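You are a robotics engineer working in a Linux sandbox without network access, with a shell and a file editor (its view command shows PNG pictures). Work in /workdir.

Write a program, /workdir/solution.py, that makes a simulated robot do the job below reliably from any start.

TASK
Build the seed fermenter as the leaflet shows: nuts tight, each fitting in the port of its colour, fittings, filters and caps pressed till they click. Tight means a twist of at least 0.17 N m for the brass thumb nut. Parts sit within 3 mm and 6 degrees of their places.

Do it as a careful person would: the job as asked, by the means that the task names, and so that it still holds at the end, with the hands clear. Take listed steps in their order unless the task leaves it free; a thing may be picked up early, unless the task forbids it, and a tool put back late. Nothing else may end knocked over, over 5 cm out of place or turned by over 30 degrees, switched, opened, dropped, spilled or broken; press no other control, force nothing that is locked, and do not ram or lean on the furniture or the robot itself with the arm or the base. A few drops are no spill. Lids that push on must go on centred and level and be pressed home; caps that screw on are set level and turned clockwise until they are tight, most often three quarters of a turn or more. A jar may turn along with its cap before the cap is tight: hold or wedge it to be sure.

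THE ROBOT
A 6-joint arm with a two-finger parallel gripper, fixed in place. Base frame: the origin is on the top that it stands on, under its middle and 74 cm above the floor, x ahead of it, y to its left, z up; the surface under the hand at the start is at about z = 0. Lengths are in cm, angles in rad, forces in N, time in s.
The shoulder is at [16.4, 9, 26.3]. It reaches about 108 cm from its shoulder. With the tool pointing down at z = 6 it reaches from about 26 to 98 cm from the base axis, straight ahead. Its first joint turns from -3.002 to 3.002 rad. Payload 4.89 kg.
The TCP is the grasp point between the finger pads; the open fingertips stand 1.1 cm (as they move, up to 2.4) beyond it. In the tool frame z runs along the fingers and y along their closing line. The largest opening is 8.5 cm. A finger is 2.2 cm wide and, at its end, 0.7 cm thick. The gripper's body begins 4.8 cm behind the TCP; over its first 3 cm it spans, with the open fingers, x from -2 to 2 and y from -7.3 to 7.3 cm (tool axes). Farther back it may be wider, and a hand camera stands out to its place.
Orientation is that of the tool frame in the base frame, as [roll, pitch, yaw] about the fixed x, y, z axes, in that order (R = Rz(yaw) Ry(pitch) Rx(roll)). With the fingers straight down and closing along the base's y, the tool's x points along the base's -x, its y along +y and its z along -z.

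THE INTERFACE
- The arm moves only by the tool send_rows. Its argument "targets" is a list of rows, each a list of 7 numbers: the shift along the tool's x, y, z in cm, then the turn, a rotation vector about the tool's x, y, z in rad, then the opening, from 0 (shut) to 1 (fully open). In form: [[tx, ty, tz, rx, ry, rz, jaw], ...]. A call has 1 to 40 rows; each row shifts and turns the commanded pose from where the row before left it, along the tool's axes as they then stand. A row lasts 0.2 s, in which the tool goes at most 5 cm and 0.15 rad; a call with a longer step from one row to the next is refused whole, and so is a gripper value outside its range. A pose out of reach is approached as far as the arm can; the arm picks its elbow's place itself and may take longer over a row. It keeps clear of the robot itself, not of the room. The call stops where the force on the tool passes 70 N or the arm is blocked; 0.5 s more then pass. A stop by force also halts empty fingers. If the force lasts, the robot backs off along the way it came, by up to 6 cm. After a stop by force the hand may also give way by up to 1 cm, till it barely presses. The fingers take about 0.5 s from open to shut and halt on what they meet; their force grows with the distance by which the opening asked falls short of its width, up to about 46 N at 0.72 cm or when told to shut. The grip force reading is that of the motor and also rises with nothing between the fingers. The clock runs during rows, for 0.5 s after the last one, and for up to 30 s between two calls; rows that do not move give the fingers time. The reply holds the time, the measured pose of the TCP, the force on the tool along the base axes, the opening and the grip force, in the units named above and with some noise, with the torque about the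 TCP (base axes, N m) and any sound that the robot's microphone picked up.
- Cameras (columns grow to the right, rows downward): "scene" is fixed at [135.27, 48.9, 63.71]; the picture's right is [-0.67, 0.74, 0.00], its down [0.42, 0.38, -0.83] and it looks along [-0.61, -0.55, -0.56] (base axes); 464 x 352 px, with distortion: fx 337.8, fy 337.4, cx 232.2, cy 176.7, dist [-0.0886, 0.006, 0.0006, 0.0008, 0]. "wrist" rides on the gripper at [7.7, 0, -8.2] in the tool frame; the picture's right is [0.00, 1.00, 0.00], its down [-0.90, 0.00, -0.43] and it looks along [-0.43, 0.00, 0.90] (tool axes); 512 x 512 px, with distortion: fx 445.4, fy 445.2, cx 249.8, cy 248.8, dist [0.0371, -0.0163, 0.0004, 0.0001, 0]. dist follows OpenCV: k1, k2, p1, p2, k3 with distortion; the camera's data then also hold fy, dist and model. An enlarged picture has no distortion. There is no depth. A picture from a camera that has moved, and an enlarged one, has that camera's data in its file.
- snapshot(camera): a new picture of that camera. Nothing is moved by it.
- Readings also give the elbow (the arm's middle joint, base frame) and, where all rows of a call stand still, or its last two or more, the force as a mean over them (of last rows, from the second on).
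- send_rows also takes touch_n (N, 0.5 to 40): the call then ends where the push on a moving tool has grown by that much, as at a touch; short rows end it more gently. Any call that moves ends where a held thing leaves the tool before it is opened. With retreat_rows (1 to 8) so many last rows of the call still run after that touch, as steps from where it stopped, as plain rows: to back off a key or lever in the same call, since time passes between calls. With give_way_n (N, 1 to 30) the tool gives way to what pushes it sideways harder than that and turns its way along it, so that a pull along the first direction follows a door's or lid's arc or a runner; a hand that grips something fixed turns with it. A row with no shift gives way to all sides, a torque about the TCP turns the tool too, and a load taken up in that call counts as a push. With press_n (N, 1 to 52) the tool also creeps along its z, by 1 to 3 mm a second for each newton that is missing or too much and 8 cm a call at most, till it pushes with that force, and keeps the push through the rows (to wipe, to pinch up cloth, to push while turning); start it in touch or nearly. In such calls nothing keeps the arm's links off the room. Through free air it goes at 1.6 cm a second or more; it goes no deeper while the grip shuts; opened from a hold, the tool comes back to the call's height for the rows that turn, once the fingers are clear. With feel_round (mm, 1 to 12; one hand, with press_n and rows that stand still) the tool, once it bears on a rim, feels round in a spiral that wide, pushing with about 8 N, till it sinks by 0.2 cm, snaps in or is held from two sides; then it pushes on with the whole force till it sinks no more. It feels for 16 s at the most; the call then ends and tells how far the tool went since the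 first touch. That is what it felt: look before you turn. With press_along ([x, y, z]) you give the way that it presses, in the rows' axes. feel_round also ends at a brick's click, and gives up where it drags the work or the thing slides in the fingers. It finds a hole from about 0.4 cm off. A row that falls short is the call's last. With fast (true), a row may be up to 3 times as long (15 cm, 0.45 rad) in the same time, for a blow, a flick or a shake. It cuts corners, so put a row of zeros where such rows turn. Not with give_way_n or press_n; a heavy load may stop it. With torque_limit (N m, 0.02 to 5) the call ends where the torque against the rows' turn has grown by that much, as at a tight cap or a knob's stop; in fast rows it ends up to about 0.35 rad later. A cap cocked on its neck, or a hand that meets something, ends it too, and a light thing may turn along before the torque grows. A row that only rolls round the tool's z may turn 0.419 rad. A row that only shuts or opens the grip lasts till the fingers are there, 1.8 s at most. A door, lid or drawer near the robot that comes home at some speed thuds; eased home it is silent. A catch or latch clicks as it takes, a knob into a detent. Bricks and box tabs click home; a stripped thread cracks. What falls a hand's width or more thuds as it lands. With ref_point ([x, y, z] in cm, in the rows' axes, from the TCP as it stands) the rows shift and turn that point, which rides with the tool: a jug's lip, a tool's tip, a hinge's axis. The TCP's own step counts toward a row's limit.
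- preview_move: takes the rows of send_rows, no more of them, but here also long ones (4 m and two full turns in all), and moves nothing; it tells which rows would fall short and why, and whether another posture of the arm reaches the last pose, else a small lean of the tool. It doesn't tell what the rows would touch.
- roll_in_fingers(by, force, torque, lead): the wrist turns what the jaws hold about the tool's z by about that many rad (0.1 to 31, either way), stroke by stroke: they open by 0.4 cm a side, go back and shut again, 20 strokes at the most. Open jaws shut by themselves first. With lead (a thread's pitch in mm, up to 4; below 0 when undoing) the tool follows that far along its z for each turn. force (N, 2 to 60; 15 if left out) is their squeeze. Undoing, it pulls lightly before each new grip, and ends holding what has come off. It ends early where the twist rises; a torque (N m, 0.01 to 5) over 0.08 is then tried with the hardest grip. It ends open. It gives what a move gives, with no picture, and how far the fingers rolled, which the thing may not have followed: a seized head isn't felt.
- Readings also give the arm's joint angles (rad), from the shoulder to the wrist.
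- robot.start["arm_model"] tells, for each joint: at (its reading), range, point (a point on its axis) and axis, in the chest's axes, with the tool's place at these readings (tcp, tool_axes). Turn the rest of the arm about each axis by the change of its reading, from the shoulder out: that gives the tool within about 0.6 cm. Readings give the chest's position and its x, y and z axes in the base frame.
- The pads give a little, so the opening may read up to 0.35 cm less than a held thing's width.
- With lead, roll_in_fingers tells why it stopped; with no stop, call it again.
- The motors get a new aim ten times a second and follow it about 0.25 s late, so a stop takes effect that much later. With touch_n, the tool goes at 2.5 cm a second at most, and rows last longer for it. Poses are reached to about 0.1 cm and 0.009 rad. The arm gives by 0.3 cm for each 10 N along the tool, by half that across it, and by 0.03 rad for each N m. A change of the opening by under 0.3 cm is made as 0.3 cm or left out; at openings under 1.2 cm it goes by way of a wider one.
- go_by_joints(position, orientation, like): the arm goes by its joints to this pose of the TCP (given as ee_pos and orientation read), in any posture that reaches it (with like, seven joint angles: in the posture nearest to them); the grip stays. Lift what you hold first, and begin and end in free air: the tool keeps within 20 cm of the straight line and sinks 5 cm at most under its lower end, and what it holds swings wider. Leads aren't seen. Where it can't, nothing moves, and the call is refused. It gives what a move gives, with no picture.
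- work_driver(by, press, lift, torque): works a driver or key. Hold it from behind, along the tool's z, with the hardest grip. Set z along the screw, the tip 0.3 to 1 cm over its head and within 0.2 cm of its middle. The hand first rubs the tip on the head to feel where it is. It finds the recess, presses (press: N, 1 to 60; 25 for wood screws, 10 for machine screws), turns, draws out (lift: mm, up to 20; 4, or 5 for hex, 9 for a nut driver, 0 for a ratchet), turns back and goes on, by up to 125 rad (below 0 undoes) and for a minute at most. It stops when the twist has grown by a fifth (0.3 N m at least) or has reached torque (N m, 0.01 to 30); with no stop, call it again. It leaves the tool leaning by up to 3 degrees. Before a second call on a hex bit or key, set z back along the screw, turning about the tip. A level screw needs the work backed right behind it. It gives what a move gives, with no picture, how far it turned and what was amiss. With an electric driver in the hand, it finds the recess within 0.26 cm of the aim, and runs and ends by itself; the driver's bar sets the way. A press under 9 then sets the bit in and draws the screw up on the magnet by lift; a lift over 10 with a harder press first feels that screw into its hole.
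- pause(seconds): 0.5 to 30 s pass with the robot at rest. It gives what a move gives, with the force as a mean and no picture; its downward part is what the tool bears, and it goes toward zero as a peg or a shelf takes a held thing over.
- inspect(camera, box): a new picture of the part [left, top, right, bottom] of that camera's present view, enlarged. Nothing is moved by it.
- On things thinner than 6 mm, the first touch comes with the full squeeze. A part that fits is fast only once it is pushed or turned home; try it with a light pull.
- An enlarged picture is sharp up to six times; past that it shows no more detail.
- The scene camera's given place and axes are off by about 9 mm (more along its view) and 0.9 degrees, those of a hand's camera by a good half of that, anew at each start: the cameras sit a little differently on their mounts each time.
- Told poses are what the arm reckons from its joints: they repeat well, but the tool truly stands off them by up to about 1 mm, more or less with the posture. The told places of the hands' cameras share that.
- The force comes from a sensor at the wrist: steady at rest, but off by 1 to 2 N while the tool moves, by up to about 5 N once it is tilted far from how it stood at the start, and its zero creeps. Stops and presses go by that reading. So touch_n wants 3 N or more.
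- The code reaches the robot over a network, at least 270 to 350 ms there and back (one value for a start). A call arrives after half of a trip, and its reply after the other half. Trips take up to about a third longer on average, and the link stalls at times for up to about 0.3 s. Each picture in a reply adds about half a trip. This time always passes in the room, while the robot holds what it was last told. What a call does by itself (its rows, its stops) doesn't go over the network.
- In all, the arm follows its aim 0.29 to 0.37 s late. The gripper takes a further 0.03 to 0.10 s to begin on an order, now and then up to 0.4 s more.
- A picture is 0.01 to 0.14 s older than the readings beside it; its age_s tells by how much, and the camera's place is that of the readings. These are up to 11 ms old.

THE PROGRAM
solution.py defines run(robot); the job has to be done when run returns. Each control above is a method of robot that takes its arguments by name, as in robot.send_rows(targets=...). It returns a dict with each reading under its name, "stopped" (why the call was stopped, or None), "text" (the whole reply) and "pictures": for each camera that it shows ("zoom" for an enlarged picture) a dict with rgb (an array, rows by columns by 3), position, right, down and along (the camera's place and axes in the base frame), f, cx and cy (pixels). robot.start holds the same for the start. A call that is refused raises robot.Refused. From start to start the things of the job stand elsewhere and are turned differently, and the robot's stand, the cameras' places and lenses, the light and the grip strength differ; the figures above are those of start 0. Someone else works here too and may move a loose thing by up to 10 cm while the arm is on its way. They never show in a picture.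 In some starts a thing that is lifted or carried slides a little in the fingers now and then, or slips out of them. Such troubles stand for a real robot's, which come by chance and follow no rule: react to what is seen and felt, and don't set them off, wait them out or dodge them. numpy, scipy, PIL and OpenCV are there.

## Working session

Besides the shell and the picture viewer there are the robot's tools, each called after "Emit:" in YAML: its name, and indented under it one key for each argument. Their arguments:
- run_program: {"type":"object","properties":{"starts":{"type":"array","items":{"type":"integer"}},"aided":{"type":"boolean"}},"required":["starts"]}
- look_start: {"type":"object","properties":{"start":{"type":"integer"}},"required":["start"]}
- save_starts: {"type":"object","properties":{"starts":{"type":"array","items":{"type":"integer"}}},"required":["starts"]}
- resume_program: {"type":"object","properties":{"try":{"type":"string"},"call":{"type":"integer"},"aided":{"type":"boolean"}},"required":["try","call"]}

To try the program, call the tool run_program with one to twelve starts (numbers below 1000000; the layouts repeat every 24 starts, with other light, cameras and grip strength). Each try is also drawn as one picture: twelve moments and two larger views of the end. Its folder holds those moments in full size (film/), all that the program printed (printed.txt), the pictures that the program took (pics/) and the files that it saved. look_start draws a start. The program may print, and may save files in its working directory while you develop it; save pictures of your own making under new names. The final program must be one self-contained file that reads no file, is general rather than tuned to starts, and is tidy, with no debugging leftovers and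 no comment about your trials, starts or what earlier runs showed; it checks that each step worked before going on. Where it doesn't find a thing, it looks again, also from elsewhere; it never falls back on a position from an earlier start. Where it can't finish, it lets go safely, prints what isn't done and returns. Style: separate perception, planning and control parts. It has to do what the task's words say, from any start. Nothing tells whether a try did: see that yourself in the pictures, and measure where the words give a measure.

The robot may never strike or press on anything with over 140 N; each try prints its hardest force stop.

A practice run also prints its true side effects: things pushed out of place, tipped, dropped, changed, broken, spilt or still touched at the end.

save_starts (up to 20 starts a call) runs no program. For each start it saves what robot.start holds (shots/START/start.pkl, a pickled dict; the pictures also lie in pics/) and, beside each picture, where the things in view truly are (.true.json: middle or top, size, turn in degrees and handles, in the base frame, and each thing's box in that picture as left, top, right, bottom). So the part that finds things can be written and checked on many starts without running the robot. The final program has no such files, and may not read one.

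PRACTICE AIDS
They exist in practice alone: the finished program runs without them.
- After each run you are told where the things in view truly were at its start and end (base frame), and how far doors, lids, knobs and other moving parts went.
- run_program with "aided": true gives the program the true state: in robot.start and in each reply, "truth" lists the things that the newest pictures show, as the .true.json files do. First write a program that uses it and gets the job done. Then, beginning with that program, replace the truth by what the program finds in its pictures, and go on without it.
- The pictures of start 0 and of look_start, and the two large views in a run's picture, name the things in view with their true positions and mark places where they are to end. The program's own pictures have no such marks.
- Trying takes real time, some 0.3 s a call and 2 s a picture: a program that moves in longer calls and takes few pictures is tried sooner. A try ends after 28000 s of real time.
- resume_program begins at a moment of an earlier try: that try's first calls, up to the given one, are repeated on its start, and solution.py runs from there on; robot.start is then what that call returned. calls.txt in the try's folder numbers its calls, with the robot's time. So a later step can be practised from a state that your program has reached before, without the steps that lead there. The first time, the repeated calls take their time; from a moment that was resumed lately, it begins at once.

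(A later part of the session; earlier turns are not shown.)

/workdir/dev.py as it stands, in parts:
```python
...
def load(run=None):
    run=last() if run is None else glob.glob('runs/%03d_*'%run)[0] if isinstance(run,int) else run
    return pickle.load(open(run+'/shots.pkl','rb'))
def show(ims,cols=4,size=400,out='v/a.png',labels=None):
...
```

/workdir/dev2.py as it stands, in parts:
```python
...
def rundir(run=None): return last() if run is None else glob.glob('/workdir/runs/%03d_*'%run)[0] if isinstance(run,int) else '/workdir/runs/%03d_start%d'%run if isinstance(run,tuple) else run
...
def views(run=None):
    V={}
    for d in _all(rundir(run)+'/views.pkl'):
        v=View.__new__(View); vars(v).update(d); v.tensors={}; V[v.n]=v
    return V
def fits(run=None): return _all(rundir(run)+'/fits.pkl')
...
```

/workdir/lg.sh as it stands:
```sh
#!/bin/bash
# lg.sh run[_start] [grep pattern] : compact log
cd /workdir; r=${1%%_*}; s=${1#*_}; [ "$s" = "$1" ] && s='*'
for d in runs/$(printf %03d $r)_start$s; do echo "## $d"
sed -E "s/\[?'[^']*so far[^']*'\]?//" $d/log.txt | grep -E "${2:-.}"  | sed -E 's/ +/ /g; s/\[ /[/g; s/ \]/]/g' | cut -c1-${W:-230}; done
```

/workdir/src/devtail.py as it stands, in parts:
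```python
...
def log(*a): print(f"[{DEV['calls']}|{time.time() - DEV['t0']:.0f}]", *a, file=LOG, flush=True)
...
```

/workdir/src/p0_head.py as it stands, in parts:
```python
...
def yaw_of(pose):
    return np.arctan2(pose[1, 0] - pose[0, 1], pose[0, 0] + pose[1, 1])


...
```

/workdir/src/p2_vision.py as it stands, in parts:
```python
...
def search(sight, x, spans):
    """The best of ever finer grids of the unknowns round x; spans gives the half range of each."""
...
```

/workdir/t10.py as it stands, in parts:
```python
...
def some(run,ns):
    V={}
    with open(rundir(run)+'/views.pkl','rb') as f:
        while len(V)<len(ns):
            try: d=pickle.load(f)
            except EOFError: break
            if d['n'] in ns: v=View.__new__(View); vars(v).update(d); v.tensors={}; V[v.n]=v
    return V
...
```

```bash
cd /workdir && W=200 ./lg.sh 31_34 | sed -n '1,32p'; W=200 ./lg.sh 31_35 | sed -n '1,45p'; ls -la runs/031_start34 | head -20; cat dev2.py t10.py
```

```text
## runs/031_start34
[4|4] identify vessel [70.546 -7.176] -> [70.599 -7.22] q 0.61 
[5|6] identify head plate [91.546 -9.576] -> [91.576 -9.509] q 0.88 
[23|32] calibrate [0.411 0.13 0.33 -0.26 0.219 -0.37] [array([91.938, -8.639, -0.084, 0. , 0. , -179.549])] q 0.95
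[23|33] fit vessel [19, 21, 23] q 0.68 d [0.392 0.605 -0.027 -0.023 0.031 0.401] at [70.991 -6.615 -0.027 0.023 -0.03 176.92]
[23|33] fit vessel [19, 21, 23] q 0.60 d [0.39 0.606 -0.025 -0.039 0.033 -4.624] at [70.989 -6.614 -0.025 0.038 -0.034 -68.106]
[23|33] fit vessel [19, 21, 23] q 0.59 d [0.393 0.604 -0.022 -0.041 0.037 5.427] at [70.992 -6.615 -0.022 0.042 -0.035 61.946]
[23|33] fit vessel [19, 21, 23] q 0.33 d [0.134 0.282 0.545 0.021 0.056 2.748] at [71.126 -6.333 0.518 0.005 -0.085 179.667]
[23|33] fit vessel [19, 21, 23] q 0.60 d [-0.001 -0.001 0.001 -0.009 0.012 -0.006] at [70.988 -6.614 -0.024 0.047 -0.046 -68.112]
[23|34] fit vessel [19, 21, 23] q 0.58 d [-0.002 -0.001 0.005 -0.027 0.014 -0.039] at [70.99 -6.617 -0.017 0.069 -0.049 61.907]
[23|36] calibrate [0.396 0.166 0.275 -0.205 0.257 -0.576] [array([91.93 , -8.637, -0.05 , 0. , 0. , -179.34]), array([70.986, -6.613, -0.015, 0.047, -0.046, -67.912])] q 0.76
[26|43] send_rows 4 [0. -0.06 1.01] {'touch_n': 12} -> z 14.42 F [0.2, -0.1, 0.2] T [0.03, 0.04, -0.01] o 0.0 g 36.9 
[27|45] send_rows 11 [0.01 0.01 1.07] {'touch_n': 3} -> z 13.90 F [0.3, -0.9, 0.7] T [0.16, 0.07, 0.0] o 0.0 g 37.2 stopped in row 9: the force on the tool changed by as much as was aske 
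[32|54] identify impeller [98.106 12.52] -> [98.166 12.509] q 0.70 
[33|55] identify spindle cap [104.406 8.92] -> [104.426 8.98] q 0.24 
[34|57] identify inlet filter [56.706 8.12] -> [56.732 8.18] q 0.84 
[35|58] identify sample cap [60.906 7.32] -> [60.946 7.369] q 0.91 
[36|59] identify thumb nut [58.606 -3.68] -> [58.661 -3.648] q 0.76 
[37|60] identify thumb nut [68.506 5.72] -> [68.546 5.759] q 0.80 
[38|62] identify sleeve [95.606 3.12] -> [95.655 3.169] q 0.99 
[39|64] identify turbine [95.306 3.12] -> [95.322 3.133] q 0.32 
[40|66] identify turbine [84.906 11.72] -> [84.953 11.742] q 0.70 
[43|70] identify seal ring [109.588 1.074] -> [109.653 1.164] q 0.93 
[44|72] identify spindle cap [105.688 9.274] -> [105.716 9.266] q 0.82 
[47|78] identify acidity probe [34.23 -13.419] -> [34.243 -13.426] q 0.85 
[48|80] identify oxygen probe [50.53 -16.319] -> [51.243 -17.401] q 0.45 
[49|80] identify oxygen probe [51.33 -17.619] -> [51.381 -17.624] q 0.79 
[50|82] identify temperature sensor [38.517 -14.472] -> [38.523 -14.471] q 0.85 
[51|83] identify sample pipe [47.064 -16.566] -> [47.1 -16.566] q 0.83 
[52|83] identify condenser [42.79 -15.519] -> [42.809 -15.535] q 0.81 
[53|85] identify thumb nut [51.43 3.181] -> [51.459 3.263] q 0.82 
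[54|86] identify exhaust filter [43.43 1.181] -> [43.515 1.174] q 0.85 
## runs/031_start35
[4|5] identify vessel [72.338 -3.708] -> [72.347 -3.726] q 0.63 
[5|7] identify head plate [95.938 -7.808] -> [96.026 -7.759] q 0.92 
[23|35] calibrate [0.1 -0.093 0.613 0.136 -0.99 0.084] [array([95.187, -7.758, 1.093, 0. , 0. , 175.258])] q 0.13
[23|36] fit vessel [19, 21, 23] q 0.26 d [-1.903 -0.496 0.123 0.057 0.179 -0.648] at [70.443 -4.222 0.123 -0.058 -0.179 -161.031]
[23|36] fit vessel [19, 21, 23] q 0.17 d [-1.862 -0.807 0.012 0.066 0.003 5.756] at [70.484 -4.533 0.012 -0.066 -0.007 -34.627]
[23|37] fit vessel [19, 21, 23] q 0.20 d [-1.664 -0.419 0.172 -0.048 0.045 -8.622] at [70.683 -4.145 0.172 0.044 -0.048 70.995]
[23|37] fit vessel [19, 21, 23] q 0.29 d [-0.07 -0.048 -0.184 0.167 0.247 0.246] at [70.374 -4.27 -0.06 -0.224 -0.427 -160.785]
[23|37] fit vessel [19, 21, 23] q 0.18 d [-0.031 0.104 -0.208 0.014 0.056 0.988] at [70.453 -4.428 -0.196 -0.079 -0.064 -33.639]
[23|38] fit vessel [19, 21, 23] q 0.24 d [-0.319 -0.122 -0.286 -0.035 0.132 -2.709] at [70.364 -4.267 -0.115 0.074 -0.182 68.286]
[23|39] calibrate [0.751 -0.724 0.515 0.105 -1.797 -0.659] [array([95.339, -7.83 , -0.247, 0. , 0. , 176.065]), array([71.133, -3.64 , 0.345, -0.218, -0.43 , -159.89])] q 0.20
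[23|39] !! TROUBLE the camera could not be calibrated
[29|49] identify vessel [71.489 -4.302] -> [71.539 -4.27] q 0.45 
[30|52] identify head plate [94.889 -8.202] -> [94.972 -8.239] q 0.81 
[48|78] calibrate [0.059 -0.793 0.204 0.314 -0.13 -0.095] [array([94.617, -7.74 , -0.044, 0. , 0. , 175.741])] q 0.94
[48|78] fit vessel [44, 46, 48] q 0.72 d [-0.274 0.552 -0.021 0.041 0.023 -2.06] at [71.266 -3.717 -0.021 -0.041 -0.023 -160.298]
[48|78] fit vessel [44, 46, 48] q 0.64 d [-0.273 0.552 -0.023 0.033 0.024 -7.055] at [71.266 -3.718 -0.023 -0.034 -0.021 -45.293]
[48|78] fit vessel [44, 46, 48] q 0.63 d [-0.273 0.551 -0.023 0.041 -0. 2.948] at [71.266 -3.718 -0.023 -0.041 -0.001 84.71]
[48|78] fit vessel [44, 46, 48] q 0.72 d [-0.001 0.001 0. 0.009 0.005 0.] at [71.265 -3.716 -0.021 -0.05 -0.028 -160.298]
[48|79] fit vessel [44, 46, 48] q 0.64 d [-0. 0.001 0. 0.005 0.005 0.004] at [71.265 -3.717 -0.023 -0.04 -0.026 -45.289]
[48|79] fit vessel [44, 46, 48] q 0.63 d [-0. 0.001 -0. 0.011 0.001 -0.003] at [71.266 -3.717 -0.023 -0.052 -0.002 84.707]
[48|81] calibrate [0.069 -0.79 0.201 0.321 -0.147 0.185] [array([94.619, -7.738, -0.045, 0. , 0. , 175.46]), array([71.269, -3.714, -0.022, -0.05 , -0.027, -160.593])] q 0.82
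[51|87] send_rows 4 [0.05 0.01 0.97] {'touch_n': 12} -> z 14.48 F [-0.1, 0.3, 0.5] T [-0.05, -0.03, 0.01] o 0.0 g 60.3 
[52|90] send_rows 12 [0.02 0. 1.13] {'touch_n': 3} -> z 13.86 F [0.2, -0.3, 0.8] T [0.01, 0.0, 0.01] o 0.0 g 60.5 stopped in row 10: the force on the tool changed by as much as was ask 
[57|99] identify impeller [100.519 10.249] -> [100.523 10.307] q 0.71 
[58|102] identify inlet filter [53.319 6.449] -> [53.26 6.563] q 0.85 
[59|104] identify thumb nut [70.919 10.849] -> [70.927 10.88] q 0.80 
[60|106] identify thumb nut [62.419 10.949] -> [62.391 10.941] q 0.76 
[61|108] identify thumb nut [55.319 16.349] -> [55.322 16.352] q 0.74 
[62|109] identify exhaust filter [58.019 17.349] -> [57.734 17.657] q 0.03 
[63|110] identify exhaust filter [52.719 17.449] -> [51.873 17.677] q 0.01 
[64|111] identify sleeve [93.419 5.749] -> [93.48 5.836] q 0.98 
[65|113] identify turbine [93.119 5.749] -> [93.167 5.774] q 0.26 
[66|114] identify turbine [85.419 13.549] -> [85.52 13.571] q 0.66 
[69|117] identify seal ring [110.984 1.338] -> [111.01 1.384] q 0.94 
[70|119] identify spindle cap [108.784 12.438] -> [108.849 12.476] q 0.86 
[73|123] identify acidity probe [34.421 -13.591] -> [34.408 -13.515] q 0.83 
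[74|125] identify oxygen probe [50.821 -9.391] -> [51.722 -10.02] q 0.89 
[75|125] identify temperature sensor [38.721 -12.644] -> [38.742 -12.636] q 0.87 
[76|126] identify sample pipe [47.347 -10.903] -> [47.388 -10.891] q 0.85 
[77|127] identify condenser [43.034 -11.774] -> [43.073 -11.776] q 0.72 
[78|128] identify blanking bung [55.973 -9.162] -> [56.032 -9.139] q 0.80 
[79|129] identify sample cap [47.721 9.809] -> [47.781 9.784] q 0.97 
[80|130] identify exhaust filter [40.821 13.009] -> [40.869 13.095] q 0.95 
[83|133] identify air sparger [30.095 -14.385] -> [30.122 -14.378] q 0.78 
total 91608
drwxr-xr-x  4 agent agent     4096 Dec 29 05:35 .
drwxr-xr-x 94 agent agent     4096 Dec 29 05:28 ..
-rw-r--r--  1 agent agent     5108 Jan  1  1970 calls.txt
-rw-r--r--  1 agent agent  1284146 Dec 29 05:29 ck0058.pkl
-rw-r--r--  1 agent agent  1284145 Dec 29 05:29 ck0078.pkl
-rw-r--r--  1 agent agent  1284147 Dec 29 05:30 ck0101.pkl
-rw-r--r--  1 agent agent  1284149 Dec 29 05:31 ck0121.pkl
-rw-r--r--  1 agent agent  1284145 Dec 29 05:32 ck0147.pkl
-rw-r--r--  1 agent agent  1284146 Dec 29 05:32 ck0166.pkl
drwxr-xr-x  2 agent agent     4096 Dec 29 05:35 film
-rw-r--r--  1 agent agent  1205277 Jan  1  1970 film.png
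-rw-r--r--  1 agent agent   452026 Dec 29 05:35 fits.pkl
-rw-r--r--  1 agent agent    18330 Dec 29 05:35 log.txt
drwxr-xr-x  2 agent agent    12288 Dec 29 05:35 pics
-rw-r--r--  1 agent agent      224 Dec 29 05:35 printed.txt
-rw-r--r--  1 agent agent   116773 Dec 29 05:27 solution.py
-rw-r--r--  1 agent agent 84237638 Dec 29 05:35 views.pkl
import pickle,glob,time,os,sys,json
import numpy as np,cv2
np.set_printoptions(suppress=True,linewidth=200,precision=3)
for f in sorted(glob.glob('/workdir/src/p[0-9]*.py')): exec(compile(open(f).read(),f,'exec'))
def last(k=1): return sorted(glob.glob('/workdir/runs/*'))[-k]
def rundir(run=None): return last() if run is None else glob.glob('/workdir/runs/%03d_*'%run)[0] if isinstance(run,int) else '/workdir/runs/%03d_start%d'%run if isinstance(run,tuple) else run
def load(run=None): return pickle.load(open(rundir(run)+'/shots.pkl','rb'))
def show(ims,cols=4,size=400,out='/workdir/v/a.png',labels=None):
    rows=(len(ims)+cols-1)//cols
    M=np.zeros((rows*size,cols*size,3),np.uint8)
    for k,i in enumerate(ims):
        if isinstance(i,dict): i=i['rgb']
        if hasattr(i,'rgb'): i=i.rgb
        s=size/max(i.shape[:2]); i=cv2.resize(np.ascontiguousarray(i),None,fx=s,fy=s,interpolation=cv2.INTER_AREA if s<1 else cv2.INTER_CUBIC)[:size,:size].copy()
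        if labels: cv2.putText(i,str(labels[k]),(3,14),0,0.45,(255,255,0),1)
        M[k//cols*size:k//cols*size+i.shape[0],k%cols*size:k%cols*size+i.shape[1]]=i
    cv2.imwrite(out,M[...,::-1])
def overlay(eye,shape,pose,view,others=()):
    s=Sight(view,shape,lambda x:np.linalg.inv(eye.camera(view))@pose,eye.veil(view,others))
    im=cv2.resize(view.rgb,None,fx=2,fy=2,interpolation=cv2.INTER_CUBIC)
    if s.linearise(np.zeros(1)):
        o,w=s.offsets(0.02)
        for u,o,w,sc in zip(s.at,o,w,s.scale):
            cv2.circle(im,tuple(np.round((u*2+0.5)*8).astype(int)),20,(0,255,0) if w>0.3 and abs(o)<max(1.3/sc,0.02) else (255,0,255),-1,cv2.LINE_AA,3)
    return im
def _all(path):
    out=[]
    with open(path,'rb') as f:
        while True:
            try: out.append(pickle.load(f))
            except EOFError: return out
def views(run=None):
    V={}
    for d in _all(rundir(run)+'/views.pkl'):
        v=View.__new__(View); vars(v).update(d); v.tensors={}; V[v.n]=v
    return V
def fits(run=None): return _all(rundir(run)+'/fits.pkl')
KIND={k.name:k for k in (*ALL_PARTS,RACK)}
def eye_for(v):
    e=Eye.__new__(Eye); e.mount=v.mount; e.bench=v.bench; e.bench_colour=v.bench_colour; return e
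def show_fits(run,ns,cols=4,size=480):
    V=views(run); ims=[];L=[]
    for n in ns:
        F=[f for f in fits(run) if n in f['views'] and f['name'] in KIND]; v=V[n]
        if not F: ims.append(v.rgb); L.append(str(n)); continue
        f=F[-1] if len(F)<4 else max(F,key=lambda f:f['q']); e=eye_for(v); e.mount=f['mount']
        ims.append(overlay(e,KIND[f['name']].whole if f.get('whole') else KIND[f['name']].shape,f['pose'],v,[Thing(KIND[k],p) for k,p in f['others']])); L.append('%d %s %.2f'%(n,f['name'],f['q']))
    show(ims,cols,size,labels=L)
def job_at(run,call):
    st=pickle.load(open(rundir(run)+'/ck%04d.pkl'%call,'rb'))
    class R: start=st['start']
    s=Builder(R)
    for t, d in zip(s.shop.things, st['things']): vars(t).update(d)
    vars(s.eye).update(st['eye']); vars(s.arm).update(st['arm'])
    s.ports = {k: st['ports'][k.name] for k in PORT_FITTINGS}
    s.shop.load = st['load'] and (s.shop.things[st['load'][0]], st['load'][1])
    return s
from dev2 import *
def some(run,ns):
    V={}
    with open(rundir(run)+'/views.pkl','rb') as f:
        while len(V)<len(ns):
            try: d=pickle.load(f)
            except EOFError: break
            if d['n'] in ns: v=View.__new__(View); vars(v).update(d); v.tensors={}; V[v.n]=v
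    return V
if __name__=='__main__':
    ims=[];L=[]
    for s,n in eval(sys.argv[1]):
        v=some((27,s),[n])[n]; F=[f for f in fits((27,s)) if f['views']==[n]]; e=eye_for(v)
        for f in (F[0],max(F,key=lambda f:f['q'])):
            k=KIND[f['name']]; ims.append(overlay(e,k.whole or k.shape,f['pose'],v)); L.append('%d %d %.2f'%(s,n,f['q']))
    show(ims,4,480,labels=L)
```

```bash
cd /workdir && W=150 ./lg.sh 31 'TROUBLE|EXAMINE|UPTURN|DRAG' | grep -v start34 | head -60
```

```text
## runs/031_start24
[217|376] !! TROUBLE the thumb nut is not where it was
[227|411] EXAMINE thumb nut [65.2 12.2 1.1] lean 73 low -0.10 q 0.67 []
[227|412] UPTURN thumb nut (20, -44, '[89. 5. 0.8] lean 9 low -0.13')
[252|483] EXAMINE thumb nut [89.1 4.5 0.7] lean 0 low -0.13 q 0.77 []
[396|1464] !! TROUBLE a nut does not get tight
## runs/031_start25
## runs/031_start26
[447|1900] !! TROUBLE the blanking bung does not go into its place
## runs/031_start27
## runs/031_start28
## runs/031_start29
[126|222] !! TROUBLE the spindle cap is not where it was
[136|251] EXAMINE spindle cap [107.5 9.4 0.7] lean 180 low -0.05 q 0.88 []
[136|252] UPTURN spindle cap (55, -25, '[94. 10. 1.2] lean 100 low 0.38')
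[161|312] EXAMINE spindle cap [93.6 10.9 0.7] lean 90 low -0.09 q 0.81 []
[161|313] UPTURN spindle cap (55, -18, '[94. 10. 1.1] lean 17 low 0.22')
[186|366] EXAMINE spindle cap [93.9 10.5 0.6] lean 0 low -0.08 q 0.87 []
[262|523] !! TROUBLE the thumb nut is not where it was
[272|559] EXAMINE thumb nut [64.1 8.5 1.1] lean 90 low -0.11 q 0.63 []
[272|560] UPTURN thumb nut (-20, 52, '[94. 9.9 0.9] lean 17 low -0.08')
[297|625] EXAMINE thumb nut [94.3 9.5 0.8] lean 0 low -0.08 q 0.66 []
[804|3046] !! TROUBLE the exhaust filter is not where it was
[814|3086] EXAMINE exhaust filter [48.4 3.8 1.4] lean 0 low -0.08 q 0.84 []
## runs/031_start30
## runs/031_start31
## runs/031_start32
[717|2517] !! TROUBLE the exhaust filter is not where it was
[727|2559] EXAMINE exhaust filter [49.3 7.8 1.4] lean 0 low -0.09 q 0.88 []
## runs/031_start33
[196|376] !! TROUBLE the head plate does not sit down
[203|384] !! TROUBLE the head plate is not where it was
[218|408] !! TROUBLE the head plate does not sit down
[225|416] !! TROUBLE the head plate is not where it was
[240|444] !! TROUBLE the head plate does not sit down
[247|454] !! TROUBLE the head plate is not where it was
## runs/031_start35
[23|39] !! TROUBLE the camera could not be calibrated
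```

```bash
cd /workdir && cat > a_.py <<'EOF'
from t10 import *
for s in (35,):
    for f in fits((31,s))[:18]:
        print(f['name'],f['views'],'q %.2f'%f['q'],f['start'][:3,3],'->',f['pose'][:3,3],np.degrees(yaw_of(f['pose'])).round(1))
V=some((31,34),[19,21,23]); V2=some((31,35),[7,9,11,13,15,17])
show(list(V.values())+list(V2.values()),5,380)
EOF
python3 a_.py
mkdir -p keep; cat > b_.py <<'EOF'
from t10 import *
# keep the calibration views of all starts in small files
for s in range(24,36):
    out=[]
    with open(rundir((31,s))+'/views.pkl','rb') as f:
        while True:
            d=pickle.load(f)
            if d['n']>23: break
            out.append(d)
    pickle.dump(out,open('/workdir/keep/cal31_%d.pkl'%s,'wb'))
EOF
python3 b_.py; ls -la keep | head -5
```

```text
vessel [4] q 0.36 [72.338 -3.708  0.   ] -> [72.202 -3.693  0.505] 14.4
vessel [4] q 0.63 [72.202 -3.693  0.505] -> [72.204 -3.695  0.485] -160.4
head plate [5] q 0.77 [95.938 -7.808  0.   ] -> [95.618 -7.683  0.498] -4.4
head plate [5] q 0.09 [95.938 -7.808  0.   ] -> [97.104 -8.573  0.114] 17.6
head plate [5] q 0.75 [95.938 -7.808  0.   ] -> [95.605 -7.68   0.514] 55.6
head plate [5] q 0.92 [95.618 -7.683  0.498] -> [95.56  -7.673  0.558] 175.6
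head plate [7] q 0.31 [96.026 -7.759  0.   ] -> [97.299 -7.625  0.275] 175.7
head plate [9] q 0.94 [96.026 -7.759  0.   ] -> [94.871 -7.042  0.624] 175.7
head plate [11] q 0.94 [96.026 -7.759  0.   ] -> [95.325 -7.745  0.595] 175.7
head plate [13] q 0.94 [96.026 -7.759  0.   ] -> [95.338 -7.707  0.621] 175.7
head plate [15] q 0.94 [96.026 -7.759  0.   ] -> [94.662 -8.519  0.531] 175.7
head plate [17] q 0.30 [96.026 -7.759  0.   ] -> [97.275 -8.403  0.254] 175.7
vessel [19, 21, 23] q 0.26 [72.347 -3.726  0.   ] -> [70.443 -4.222  0.123] -161.0
vessel [19, 21, 23] q 0.17 [72.347 -3.726  0.   ] -> [70.484 -4.533  0.012] -34.6
vessel [19, 21, 23] q 0.20 [72.347 -3.726  0.   ] -> [70.683 -4.145  0.172] 71.0
vessel [19, 21, 23] q 0.29 [70.443 -4.222  0.123] -> [70.374 -4.27  -0.06 ] -160.8
vessel [19, 21, 23] q 0.18 [70.484 -4.533  0.012] -> [70.453 -4.428 -0.196] -33.6
vessel [19, 21, 23] q 0.24 [70.683 -4.145  0.172] -> [70.364 -4.267 -0.115] 68.3
total 110744
drwxr-xr-x  2 agent agent    4096 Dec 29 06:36 .
drwxr-xr-x 10 agent agent    4096 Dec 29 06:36 ..
-rw-r--r--  1 agent agent 9446096 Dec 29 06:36 cal31_24.pkl
-rw-r--r--  1 agent agent 9446096 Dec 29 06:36 cal31_25.pkl
```

View /workdir/v/a.png

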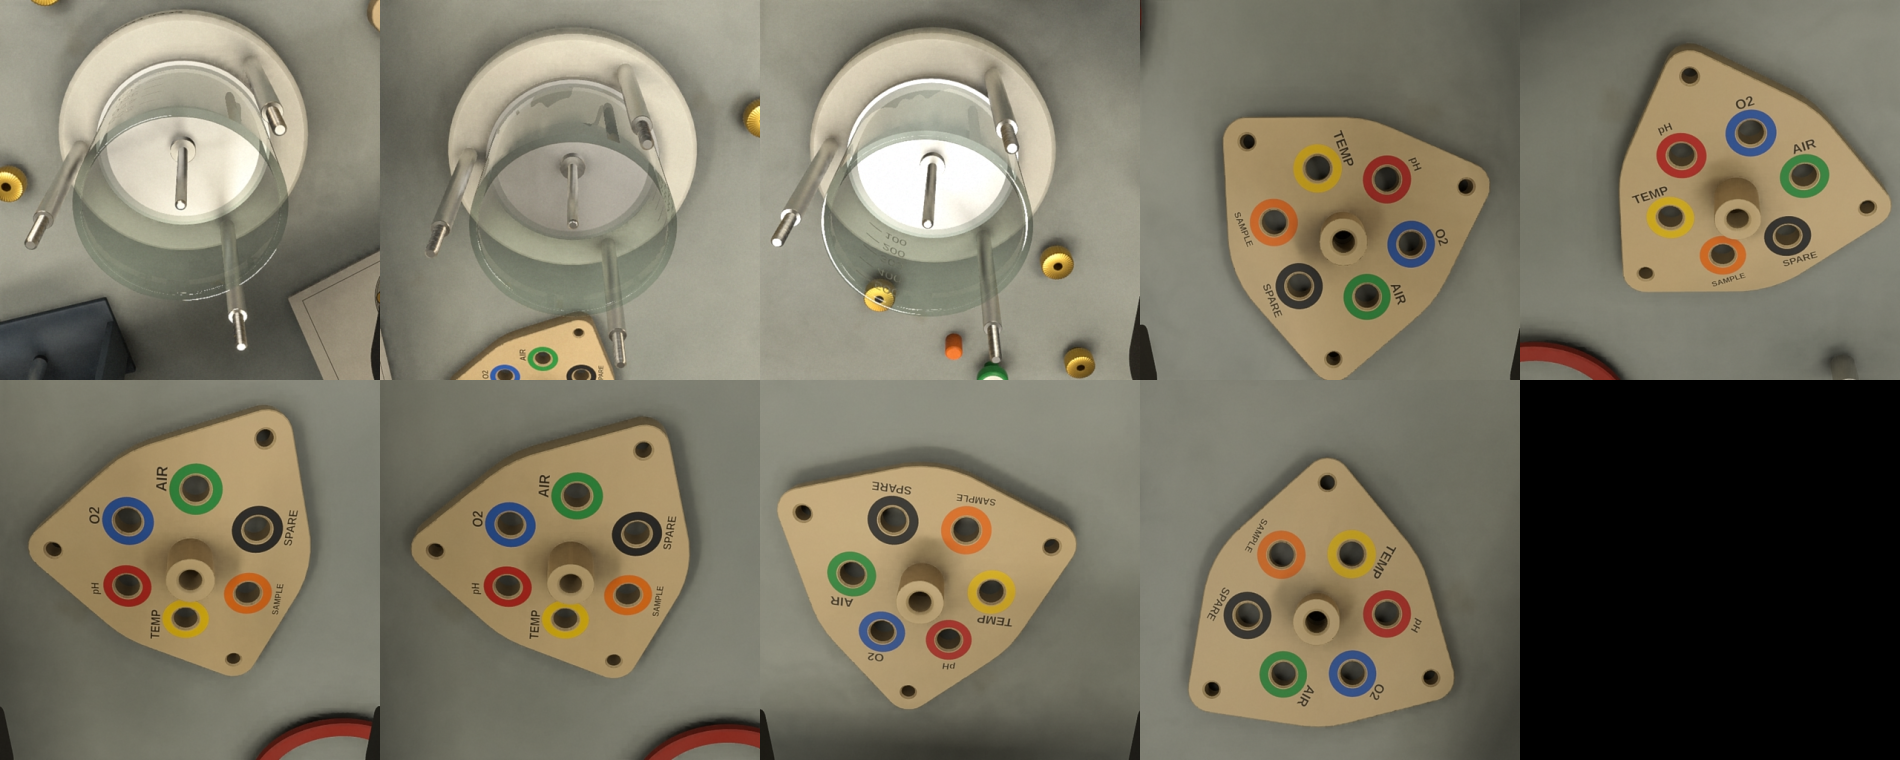

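```bash
cd /workdir && W=170 ./lg.sh 31_26 | sed -n '/CHECKPOINT 18/,/CHECKPOINT 19/p' | grep -v ' fit ' | sed -E 's/stopped in row ([0-9]+): the force.*/STOP \1/' | cut -c1-200
```

```text
[407|1643] == CHECKPOINT 18 click_in blanking bung real 1643s t 864.5
[407|1643] grasp blanking bung yaw 105 tilt 0 0.8s
[411|1648] send_rows 4 [-0.1 0.05 2.57] {'touch_n': 12} -> z 14.63 F [-0.4, 0.0, 1.0] T [-0.01, -0.07, 0.04] o 2.9 g 0.2 
[412|1649] send_rows 7 [-0.06 0.02 2.43] {'touch_n': 6} -> z 12.15 F [-0.5, 0.1, 1.6] T [-0.02, -0.1, 0.06] o 2.9 g 0.1 
[415|1655] send_rows 6 [0. -0.01 -2.5] {'touch_n': 12} -> z 14.66 F [-0.1, 0.1, 0.0] T [-0.03, -0.04, 0.03] o 1.68 g 49.5 
[417|1657] in hand blanking bung q 0.77>0.77 d [-0.01 -0. 0.02 0.01 -0.21 0.]
[419|1663] in hand blanking bung q 0.79>0.79 d [-0.01 0. 0.01 0.01 0.01 0.]
[422|1678] send_rows 4 [-0.06 0.06 2.35] {'touch_n': 12} -> z 18.86 F [-0.3, 0.7, 1.4] T [-0.1, -0.07, 0.06] o 1.68 g 49.6 
[423|1680] in hand blanking bung q 0.79>0.79 d [-0.01 -0. 0.01 0.01 0.13 0.]
[424|1687] send_rows 4 [-0.03 0.08 0.05] {'touch_n': 12} -> z 18.83 F [-0.6, 0.4, 1.0] T [-0.05, -0.11, 0.05] o 1.68 g 49.9 
[425|1689] in hand blanking bung q 0.75>0.75 d [-0.01 0. 0.01 0.01 0.07 0.]
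[426|1699] send_rows 8 [0.01 -0.05 1.57] {'touch_n': 6} -> z 17.96 F [-0.8, 0.1, 3.6] T [0.0, -0.07, 0.05] o 1.68 g 50.1 STOP 7
[426|1699] lower to 0.25 got 0.94
[427|1704] send_rows 1 [0. 0.01 0.25] {} -> z 17.92 F [-1.7, 0.7, 7.2] T [-0.06, -0.03, 0.05] o 1.68 g 49.5 
[428|1709] send_rows 1 [-0.02 0.01 0.25] {} -> z 17.84 F [-2.8, 0.5, 11.4] T [0.0, 0.01, 0.06] o 1.68 g 49.5 
[429|1713] send_rows 1 [-0.02 0.03 0.25] {} -> z 17.53 F [-2.7, 0.9, 8.7] T [-0.07, 0.0, 0.06] o 1.68 g 49.9 
[430|1718] send_rows 1 [0.01 -0.05 -0.27] {} -> z 17.53 F [-1.4, 0.4, 5.1] T [-0.02, -0.02, 0.06] o 1.68 g 49.7 
[431|1724] send_rows 2 [0. 0. 0.26] {'touch_n': 6} -> z 17.53 F [-2.7, 0.6, 9.3] T [-0.05, -0.01, 0.07] o 1.68 g 50.3 
[431|1724] lower to 0.25 got 0.51
[432|1729] send_rows 1 [-0.02 0.03 0.25] {} -> z 17.50 F [-4.2, 0.8, 15.2] T [-0.04, 0.09, 0.06] o 1.68 g 50.3 
[433|1734] send_rows 1 [0.02 -0.03 -0.19] {} -> z 17.50 F [-3.1, 0.8, 11.0] T [-0.03, 0.06, 0.06] o 1.68 g 50.4 
[434|1739] send_rows 2 [0. 0. 0.23] {'touch_n': 6} -> z 17.49 F [-4.6, 1.1, 15.9] T [-0.08, 0.06, 0.06] o 1.68 g 49.6 
[434|1739] lower to 0.25 got 0.47
[435|1814] send_rows 2 [0. 0. 0.] {'press_n': 8, 'feel_round': 3} -> z 17.55 F [-0.99, 0.63, 8.2] T [0.32, -0.49, 0.03] o 1.68 g 49.5 ['the tool went since the first touc
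[436|1822] send_rows 2 [-0.01 0.03 0.3] {'touch_n': 6} -> z 17.53 F [-0.4, 0.5, 1.7] T [-0.03, -0.16, 0.04] o 1.68 g 49.8 STOP 2
[436|1822] lower to 0.25 got 0.53
[437|1827] send_rows 1 [-0.01 0.02 0.25] {} -> z 17.53 F [-3.1, 0.5, 7.3] T [-0.01, -0.15, 0.04] o 1.68 g 49.4 
[438|1832] send_rows 1 [-0.03 0.05 0.24] {} -> z 17.53 F [-3.9, 0.4, 11.8] T [0.05, -0.07, 0.04] o 1.68 g 49.4 
[439|1837] send_rows 1 [-0.04 0.07 0.24] {} -> z 17.52 F [-0.4, 1.7, 15.2] T [-0.05, -0.12, 0.04] o 1.68 g 49.7 
[440|1842] send_rows 1 [-0.02 0.01 0.25] {} -> z 17.52 F [-4.4, -0.4, 21.9] T [-0.02, -0.1, 0.05] o 1.68 g 49.8 
[441|1847] send_rows 1 [-0.03 0.08 0.24] {} -> z 17.50 F [-3.6, 1.5, 26.0] T [0.05, -0.13, 0.04] o 1.68 g 49.6 
[442|1852] send_rows 1 [-0.05 0.05 0.24] {} -> z 17.45 F [-4.7, 1.6, 31.7] T [0.1, -0.04, 0.05] o 1.68 g 49.8 
[443|1857] send_rows 1 [0.14 -0.22 -1.19] {} -> z 17.46 F [-1.3, 0.7, 5.3] T [-0.03, -0.13, 0.01] o 1.68 g 49.8 
[444|1862] send_rows 2 [-0.01 0.02 0.21] {'touch_n': 6} -> z 17.46 F [-3.1, 0.7, 9.9] T [-0.02, -0.07, 0.03] o 1.68 g 50.3 
[444|1862] lower to 0.25 got 0.46
[445|1888] send_rows 2 [0. 0. 0.] {'press_n': 8, 'feel_round': 3} -> z 17.54 F [-2.42, 0.76, 9.06] T [-0.09, -0.05, 0.03] o 1.68 g 49.9 stopped in row 2: it sank and bear
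[446|1894] send_rows 2 [-0.01 0.02 0.29] {'touch_n': 6} -> z 17.54 F [-0.4, 0.4, 1.2] T [-0.09, -0.1, 0.01] o 1.68 g 49.5 STOP 2
[446|1894] lower to 0.25 got 0.54
[447|1900] !! TROUBLE the blanking bung does not go into its place
[450|1910] send_rows 4 [-0.01 0.06 2.33] {'touch_n': 12} -> z 14.05 F [-0.4, 0.2, 1.0] T [-0.03, -0.06, 0.06] o 1.68 g 50.1 
[451|1911] in hand blanking bung q 0.79>0.79 d [-0.01 0. -0. -0.01 -0.34 -0.]
[452|1914] send_rows 8 [-0.02 -0.06 1.56] {'touch_n': 6} -> z 12.43 F [-0.4, 0.4, 1.6] T [-0.06, -0.07, 0.07] o 1.68 g 49.8 
[452|1914] lower to 0.30 got 0.23
[453|1917] send_rows 4 [0.03 0.01 0.63] {'touch_n': 4} -> z 12.16 F [-0.1, 0.2, 2.3] T [-0.07, -0.03, 0.06] o 1.68 g 49.8 STOP 4
[455|1920] grasp blanking bung yaw 110 tilt 0 0.7s
[459|1924] send_rows 4 [0.02 0.01 2.54] {'touch_n': 12} -> z 14.60 F [-0.5, 0.5, 1.4] T [-0.07, -0.09, 0.06] o 2.9 g 0.1 
[460|1926] send_rows 7 [-0.01 -0.01 2.42] {'touch_n': 6} -> z 12.26 F [-0.6, 0.2, 1.2] T [-0.03, -0.1, 0.07] o 2.9 g 0.0 
[463|1931] send_rows 6 [0. 0.02 -2.5] {'touch_n': 12} -> z 14.73 F [-1.1, 0.3, 0.3] T [-0.05, -0.19, 0.05] o 1.68 g 49.8 
[465|1933] in hand blanking bung q 0.78>0.78 d [-0.05 -0.01 -0.03 0.01 -0.41 0.]
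[467|1938] in hand blanking bung q 0.79>0.79 d [-0.01 0. 0.01 0.01 -0.03 0.]
[470|1955] send_rows 4 [-0.1 -0.19 2.51] {'touch_n': 12} -> z 18.83 F [-0.6, 0.5, 1.3] T [-0.07, -0.1, 0.05] o 1.68 g 50.4 
[471|1957] in hand blanking bung q 0.82>0.82 d [-0.01 -0. 0.01 0.01 0.19 0.]
[472|1965] send_rows 8 [0.04 -0.01 1.52] {'touch_n': 6} -> z 18.05 F [-1.5, 1.4, 1.9] T [-0.09, -0.07, 0.05] o 1.68 g 49.9 STOP 7
[472|1965] lower to 0.25 got 1.00
[473|1970] send_rows 1 [-0.02 0. 0.25] {} -> z 18.00 F [-1.9, 1.2, 6.1] T [-0.09, 0.0, 0.05] o 1.68 g 50.8 
[474|1974] send_rows 1 [-0.02 0.01 0.25] {} -> z 17.92 F [-3.3, 1.0, 9.6] T [-0.04, -0.04, 0.05] o 1.68 g 49.6 
[475|1979] send_rows 1 [-0.03 0.03 0.25] {} -> z 17.61 F [-2.5, 1.0, 8.2] T [-0.06, -0.01, 0.06] o 1.68 g 49.1 
[477|1989] send_rows 2 [0. 0. 0.31] {'touch_n': 6} -> z 17.61 F [-0.8, 0.7, 2.1] T [-0.05, -0.1, 0.06] o 1.68 g 49.8 STOP 2
[477|1989] lower to 0.25 got 0.56
[478|1994] send_rows 1 [0. 0. 0.25] {} -> z 17.61 F [-2.0, 0.6, 5.9] T [-0.05, -0.07, 0.05] o 1.68 g 49.7 
[479|1999] send_rows 1 [-0.01 0.02 0.25] {} -> z 17.60 F [-3.9, 1.1, 12.3] T [-0.07, -0.02, 0.05] o 1.68 g 50.1 
[480|2005] send_rows 1 [-0.04 0.03 0.25] {} -> z 17.54 F [-3.2, 2.7, 15.9] T [0.0, 0.0, 0.06] o 1.68 g 49.5 
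[482|2015] send_rows 2 [0. 0. 0.24] {'touch_n': 6} -> z 17.54 F [-2.9, 0.7, 8.7] T [-0.06, -0.1, 0.06] o 1.68 g 49.2 
[482|2015] lower to 0.25 got 0.49
[483|2042] send_rows 2 [0. 0. 0.] {'press_n': 8, 'feel_round': 3} -> z 17.55 F [-1.15, 0.72, 8.76] T [-0.04, -0.03, 0.05] o 1.68 g 49.8 stopped in row 2: it sank and bear
[484|2050] send_rows 2 [0. 0. 0.25] {'touch_n': 6} -> z 17.55 F [0.0, 0.5, 1.0] T [-0.06, -0.07, 0.05] o 1.68 g 49.9 STOP 2
[484|2050] lower to 0.25 got 0.50
[485|2054] send_rows 1 [0. 0. 0.25] {} -> z 17.55 F [-1.3, 0.6, 5.3] T [-0.05, -0.01, 0.06] o 1.68 g 49.8 
[486|2059] send_rows 1 [-0.01 0.01 0.25] {} -> z 17.55 F [-3.6, 0.8, 11.8] T [-0.03, 0.04, 0.05] o 1.68 g 49.7 
[487|2064] send_rows 1 [-0.03 0.04 0.25] {} -> z 17.54 F [-4.5, 0.8, 16.2] T [-0.01, 0.1, 0.06] o 1.68 g 50.1 
[488|2069] send_rows 1 [-0.04 0.05 0.25] {} -> z 17.48 F [-1.9, 1.5, 21.2] T [-0.02, 0.01, 0.06] o 1.68 g 50.0 
[489|2074] send_rows 1 [-0.03 0.01 0.25] {} -> z 17.43 F [-3.0, 1.9, 25.7] T [-0.02, 0.0, 0.06] o 1.68 g 49.7 
[490|2079] send_rows 1 [0.08 -0.08 -0.96] {} -> z 17.43 F [-0.6, 0.8, 5.9] T [-0.09, -0.05, 0.06] o 1.68 g 50.1 
[491|2083] send_rows 1 [0. 0. 0.25] {} -> z 17.43 F [-2.4, 0.7, 9.8] T [-0.04, -0.01, 0.07] o 1.68 g 49.9 
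[492|2088] send_rows 1 [-0.02 0.02 0.25] {} -> z 17.43 F [-2.4, -0.3, 16.4] T [-0.16, 0.0, 0.07] o 1.68 g 50.1 
[493|2093] send_rows 1 [-0.01 0.03 0.25] {} -> z 17.43 F [-2.1, 1.8, 20.0] T [-0.1, -0.11, 0.06] o 1.68 g 49.8 
[494|2098] send_rows 1 [-0.03 0.01 0.25] {} -> z 17.42 F [-3.5, 1.8, 26.5] T [-0.02, -0.03, 0.07] o 1.68 g 49.9 
[495|2103] send_rows 1 [-0.04 0.03 0.25] {} -> z 16.93 F [-1.3, 2.2, 21.1] T [-0.1, 0.05, 0.05] o 1.68 g 49.5 ['heard: snap']
[496|2108] send_rows 1 [0.09 -0.08 -0.64] {} -> z 16.93 F [0.3, -0.9, 8.0] T [-0.12, -0.07, 0.07] o 1.68 g 50.0 
[499|2116] gauge blanking bung -0.00 lean 0.7 q [0.84 0.84 0.83 0.82 0.57 0.57] 
[499|2116] == CHECKPOINT 19 click_in acidity probe real 2116s t 1015.5
```

```bash
cd /workdir && W=330 ./lg.sh 31_24 | sed -n '/CHECKPOINT 9/,/CHECKPOINT 15/p' | grep -E 'CHECK|gauge|roll_in|TROUBLE|stopped' | sed -E "s/\{'by[^}]*\}//; s/F \[[^]]*\] T \[[^]]*\]//" | cut -c1-250
```

```text
[290|545] == CHECKPOINT 9 run_down thumb nut real 545s t 491.0
[314|691] gauge thumb nut 0.17 lean 0.2 q [0.77 0.77 0.76 0.76 0.73] 
[314|691] == CHECKPOINT 10 run_down thumb nut real 691s t 558.8
[338|831] gauge thumb nut 0.09 lean 0.3 q [0.8 0.81 0.8 0.8 0.39] 
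[338|831] == CHECKPOINT 11 run_down thumb nut real 831s t 620.7
[362|1020] gauge thumb nut 0.13 lean 0.2 q [0.81 0.8 0.8 0.81 0.38] 
[362|1020] == CHECKPOINT 12 tighten thumb nut real 1020s t 684.0
[378|1151] send_rows 16 [0. 0. 0.1] {'torque_limit': 0.08} -> z 16.74  o 2.33 g 16.7 stopped in row 14: the torque grew by the amount asked; the commanded 
[380|1213] roll_in_fingers 1 [0 0 0]  -> z 16.71  o 3.48 g 0.0 the twist at the wrist rose to the torque asked for ['fingers rolled: 1.065', 'strokes: 3']
[382|1214] gauge thumb nut 0.03 lean 0.8 q [0.65 0.64 0.61 0.61 0.28] 
[382|1214] == CHECKPOINT 13 tighten thumb nut real 1214s t 752.3
[390|1234] send_rows 16 [0. 0. 0.1] {'torque_limit': 0.08} -> z 16.99  o 2.33 g 49.4 stopped in row 4: the torque grew by the amount asked; the commanded p 
[392|1296] roll_in_fingers 1 [0 0 0]  -> z 16.97  o 3.52 g 0.1 ['fingers rolled: 6.004', 'strokes: 3']
[393|1406] roll_in_fingers 1 [0 0 0]  -> z 16.94  o 3.52 g 0.0 ['fingers rolled: 6.004', 'strokes: 6']
[394|1463] roll_in_fingers 1 [0 0 0]  -> z 16.96  o 3.52 g 0.0 the twist at the wrist rose to the torque asked for ['fingers rolled: 0.454', 'strokes: 2']
[396|1464] gauge thumb nut 0.40 lean 0.1 q [0.2 0.38 0.39 0.4 0.41] 
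[396|1464] !! TROUBLE a nut does not get tight
[406|1486] send_rows 16 [0. 0. 0.1] {'torque_limit': 0.08} -> z 17.32  o 2.33 g 17.7 stopped in row 3: the torque grew by the amount asked; the commanded p 
[408|1524] roll_in_fingers 1 [0 0 0]  -> z 17.32  o 3.52 g 0.0 the twist at the wrist rose to the torque asked for ['fingers rolled: 0.017', 'strokes: 2']
[410|1526] gauge thumb nut -0.08 lean 0.4 q [0.81 0.8 0.81 0.38 0.2] 
[410|1526] == CHECKPOINT 14 tighten thumb nut real 1526s t 877.2
[426|1649] send_rows 16 [0. 0. 0.1] {'torque_limit': 0.08} -> z 16.83  o 2.33 g 17.2 stopped in row 8: the torque grew by the amount asked; the commanded p 
[428|1717] roll_in_fingers 1 [0 0 0]  -> z 16.81  o 3.52 g 0.0 the twist at the wrist rose to the torque asked for ['fingers rolled: 0.803', 'strokes: 2']
[430|1719] gauge thumb nut 0.05 lean 0.9 q [0.61 0.6 0.6 0.59 0.28] 
[430|1719] == CHECKPOINT 15 tighten thumb nut real 1719s t 935.0
```

```bash
cd /workdir && cat > cl.py <<'EOF'
import re,sys,glob,collections
R=collections.defaultdict(list)
for d in sorted(glob.glob('/workdir/runs/%03d_start*'%int(sys.argv[1]))):
    cur=None
    for l in open(d+'/log.txt'):
        m=re.search(r'CHECKPOINT \d+ (\w+) (.*) real',l)
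        if m:
            cur=[] if m[1]=='click_in' else None
            if cur is not None: R[m[2]].append((d.split('start')[1],cur)); lastF=0
            continue
        if cur is None: continue
        m=re.search(r'lower to ([-\d.]+) got ([-\d.]+)',l)
        if m and float(m[1])<0.7: cur.append(m[2])
        m=re.search(r'gauge .*? ([-\d.]+|None) (lean|q)',l)
        if m: cur.append('g'+m[1])
        if 'feel_round' in l: cur.append('feel')
        if "'touch_n': 3" in l: cur.append('TOP')
        m=re.search(r'F \[[-\d.]+, [-\d.]+, ([-\d.]+)\]',l)
        if 'snap' in l: cur.append('snap@%.0f'%lastF)
        if m: lastF=float(m[1])
        if 'TROUBLE' in l: cur.append('!!')
for k,v in R.items():
    if len(sys.argv)>2 and not re.search(sys.argv[2],k): continue
    print('##',k); print(' | '.join(s+': '+' '.join(c) for s,c in v))
EOF
python3 cl.py 31
```

```text
## spindle cap
24: 0.24 snap@26 g0.13 | 25: 0.26 snap@21 g0.14 | 26: 0.26 snap@16 g0.14 | 27: 0.28 snap@14 g0.18 | 28: 0.26 snap@15 g0.18 | 29: !! 0.56 snap@25 g0.14 | 30: 0.26 snap@20 g0.16 | 31: 0.27 snap@7 g0.31 g0.27 | 32: 0.27 snap@16 g0.17 | 33: 0.27 snap@9 g0.20 | 34: 0.25 snap@26 g0.16 | 35: 0.54 snap@15 g0.18
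## blanking bung
24: 1.05 1.01 feel 1.05 0.57 0.57 feel 0.58 g0.50 TOP snap@33 g0.00 | 25: 1.06 0.53 0.50 feel 0.52 g0.61 g0.16 TOP snap@24 g-0.10 | 26: 0.94 0.51 0.47 feel 0.53 0.46 feel 0.54 !! 0.23 1.00 0.56 0.49 feel 0.50 snap@26 g-0.00 | 27: 1.08 0.92 feel 0.96 0.47 0.47 feel 0.48 g0.51 TOP snap@34 g0.01 | 28: 0.99 0.56 0.50 feel 0.51 snap@25 g-0.01 | 29: 0.90 0.54 snap@18 g-0.03 | 30: 1.05 0.97 feel 1.00 0.53 0.53 feel 0.57 g0.55 TOP snap@35 g-0.01 | 31: 1.01 0.56 0.51 feel 0.52 g0.41 TOP snap@26 g-0.03 | 32: 0.53 snap@12 g0.05 | 33: 1.11 0.61 0.49 feel 0.50 snap@20 g0.09 | 35: 1.13 1.01 feel 1.01 0.54 0.53 feel 0.56 g0.66 g0.26 TOP snap@39 g-0.22
## acidity probe
24: 0.22 snap@21 g0.14 | 25: 0.25 snap@13 g0.10 | 26: 0.21 snap@19 g0.09 | 27: 0.28 snap@23 g0.13 | 28: 0.27 snap@12 g0.05 | 29: 0.23 g0.14 TOP snap@25 g0.06 | 30: 0.28 snap@14 g0.11 | 31: 0.25 snap@20 g0.11 | 32: 0.27 snap@12 g0.03 | 33: 0.32 snap@18 g0.04 | 35: 0.30 snap@21 g0.11
## oxygen probe
24: 0.21 snap@13 g0.03 | 25: 0.21 snap@24 g0.08 | 26: 0.23 snap@21 g0.08 | 27: 0.23 snap@11 g0.12 | 28: 0.22 snap@24 g0.04 | 29: 0.25 snap@22 g0.02 | 30: 0.23 snap@14 g0.10 | 31: 0.18 snap@24 g0.05 | 32: 0.23 snap@24 g0.05 | 33: 0.26 snap@24 g0.09 | 35: 0.19 snap@15 g0.09
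## temperature sensor
24: 0.23 snap@16 g0.08 | 25: 0.20 snap@17 g0.02 | 26: 0.20 snap@24 g0.03 | 27: 0.30 snap@10 g0.05 | 28: 0.21 snap@23 g0.00 | 29: 0.33 snap@11 g-0.07 | 30: 0.23 snap@13 g0.07 | 31: 0.18 snap@19 g0.06 | 32: 0.15 snap@18 g0.11 | 33: 0.32 snap@11 g0.04 | 35: 0.20 snap@19 g0.05
## air sparger
24: 0.19 snap@24 g0.01 | 25: 0.99 0.23 snap@16 g0.02 | 26: 0.27 snap@16 g0.12 | 27: 1.02 0.17 snap@26 g0.08 | 28: 0.26 snap@20 g0.07 | 29: 0.26 snap@18 g-0.02 | 30: 0.30 snap@19 g-0.07 | 31: 0.28 snap@23 g0.03 | 32: 0.33 snap@23 g0.05 | 33: 0.25 snap@13 g0.03 | 35: 0.27 snap@19 g0.09
## sample pipe
24: 0.26 g0.16 TOP snap@28 g0.02 | 25: 0.27 g0.07 TOP snap@34 g-0.02 | 26: 0.31 snap@26 g0.03 | 27: 0.27 snap@20 g0.02 | 28: 0.25 g0.19 TOP snap@38 g0.08 | 29: 0.27 snap@17 g0.01 | 30: 0.25 g0.12 TOP snap@33 g-0.01 | 31: 0.21 g0.18 TOP snap@24 g0.12 | 32: 0.27 g0.14 TOP snap@37 g-0.00 | 33: 0.95 g0.07 TOP snap@40 g0.03 | 35: 0.38 snap@22 g0.04
## condenser
24: 0.28 snap@27 g0.04 | 25: 0.27 snap@24 g0.03 | 26: 1.30 0.21 snap@18 g-0.00 | 27: 1.28 0.25 snap@23 g0.10 | 28: 0.28 snap@17 g0.01 | 29: 0.33 g0.09 TOP snap@25 g-0.05 | 30: 0.23 snap@23 g0.03 | 31: 0.29 snap@19 g0.06 | 32: 0.20 snap@19 g0.00 | 33: 0.37 snap@23 g-0.05 | 35: 0.32 snap@24 g0.00
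## sample cap
24: 0.73 snap@17 g-0.07 | 25: 0.21 snap@14 g0.03 | 26: 0.22 snap@14 g-0.05 | 27: 0.26 snap@20 g-0.05 | 28: 0.22 snap@11 g-0.04 | 29: 0.24 snap@21 g-0.03 | 30: 0.29 snap@23 g-0.05 | 31: 0.17 snap@18 g-0.14 | 32: 0.30 snap@16 g-0.04 | 33: 0.33 snap@12 g-0.06 | 35: 0.21 snap@17 g-0.07
## inlet filter
24: 0.72 snap@14 g-0.06 | 25: 0.64 0.53 feel snap@19 g-0.09 | 26: 0.62 snap@24 g-0.14 | 27: 0.23 snap@24 g-0.13 | 28: 0.60 g0.01 TOP snap@26 g-0.07 | 29: 0.22 snap@11 g-0.03 | 30: 0.26 g0.17 TOP snap@29 g0.06 | 31: 0.31 snap@20 g-0.11 | 32: 0.61 g0.01 TOP snap@25 g-0.09 | 33: 0.30 g0.04 TOP snap@27 g-0.07 | 35: 0.34 snap@27 g-0.12
## exhaust filter
24: 0.28 snap@20 g0.01 | 25: 0.30 snap@12 g-0.02 | 26: 0.19 snap@20 g0.01 | 27: 0.25 g0.05 TOP snap@28 g-0.05 | 28: 0.22 g0.14 TOP snap@25 g0.00 | 29: !! 0.88 snap@25 g0.07 | 30: 0.20 g0.12 TOP snap@25 g-0.04 | 31: 0.70 snap@24 g-0.03 | 32: !! 0.83 0.23 snap@24 g0.02 | 33: 0.25 g0.20 TOP snap@30 g0.07 | 35: 0.28 snap@23 g0.03
```

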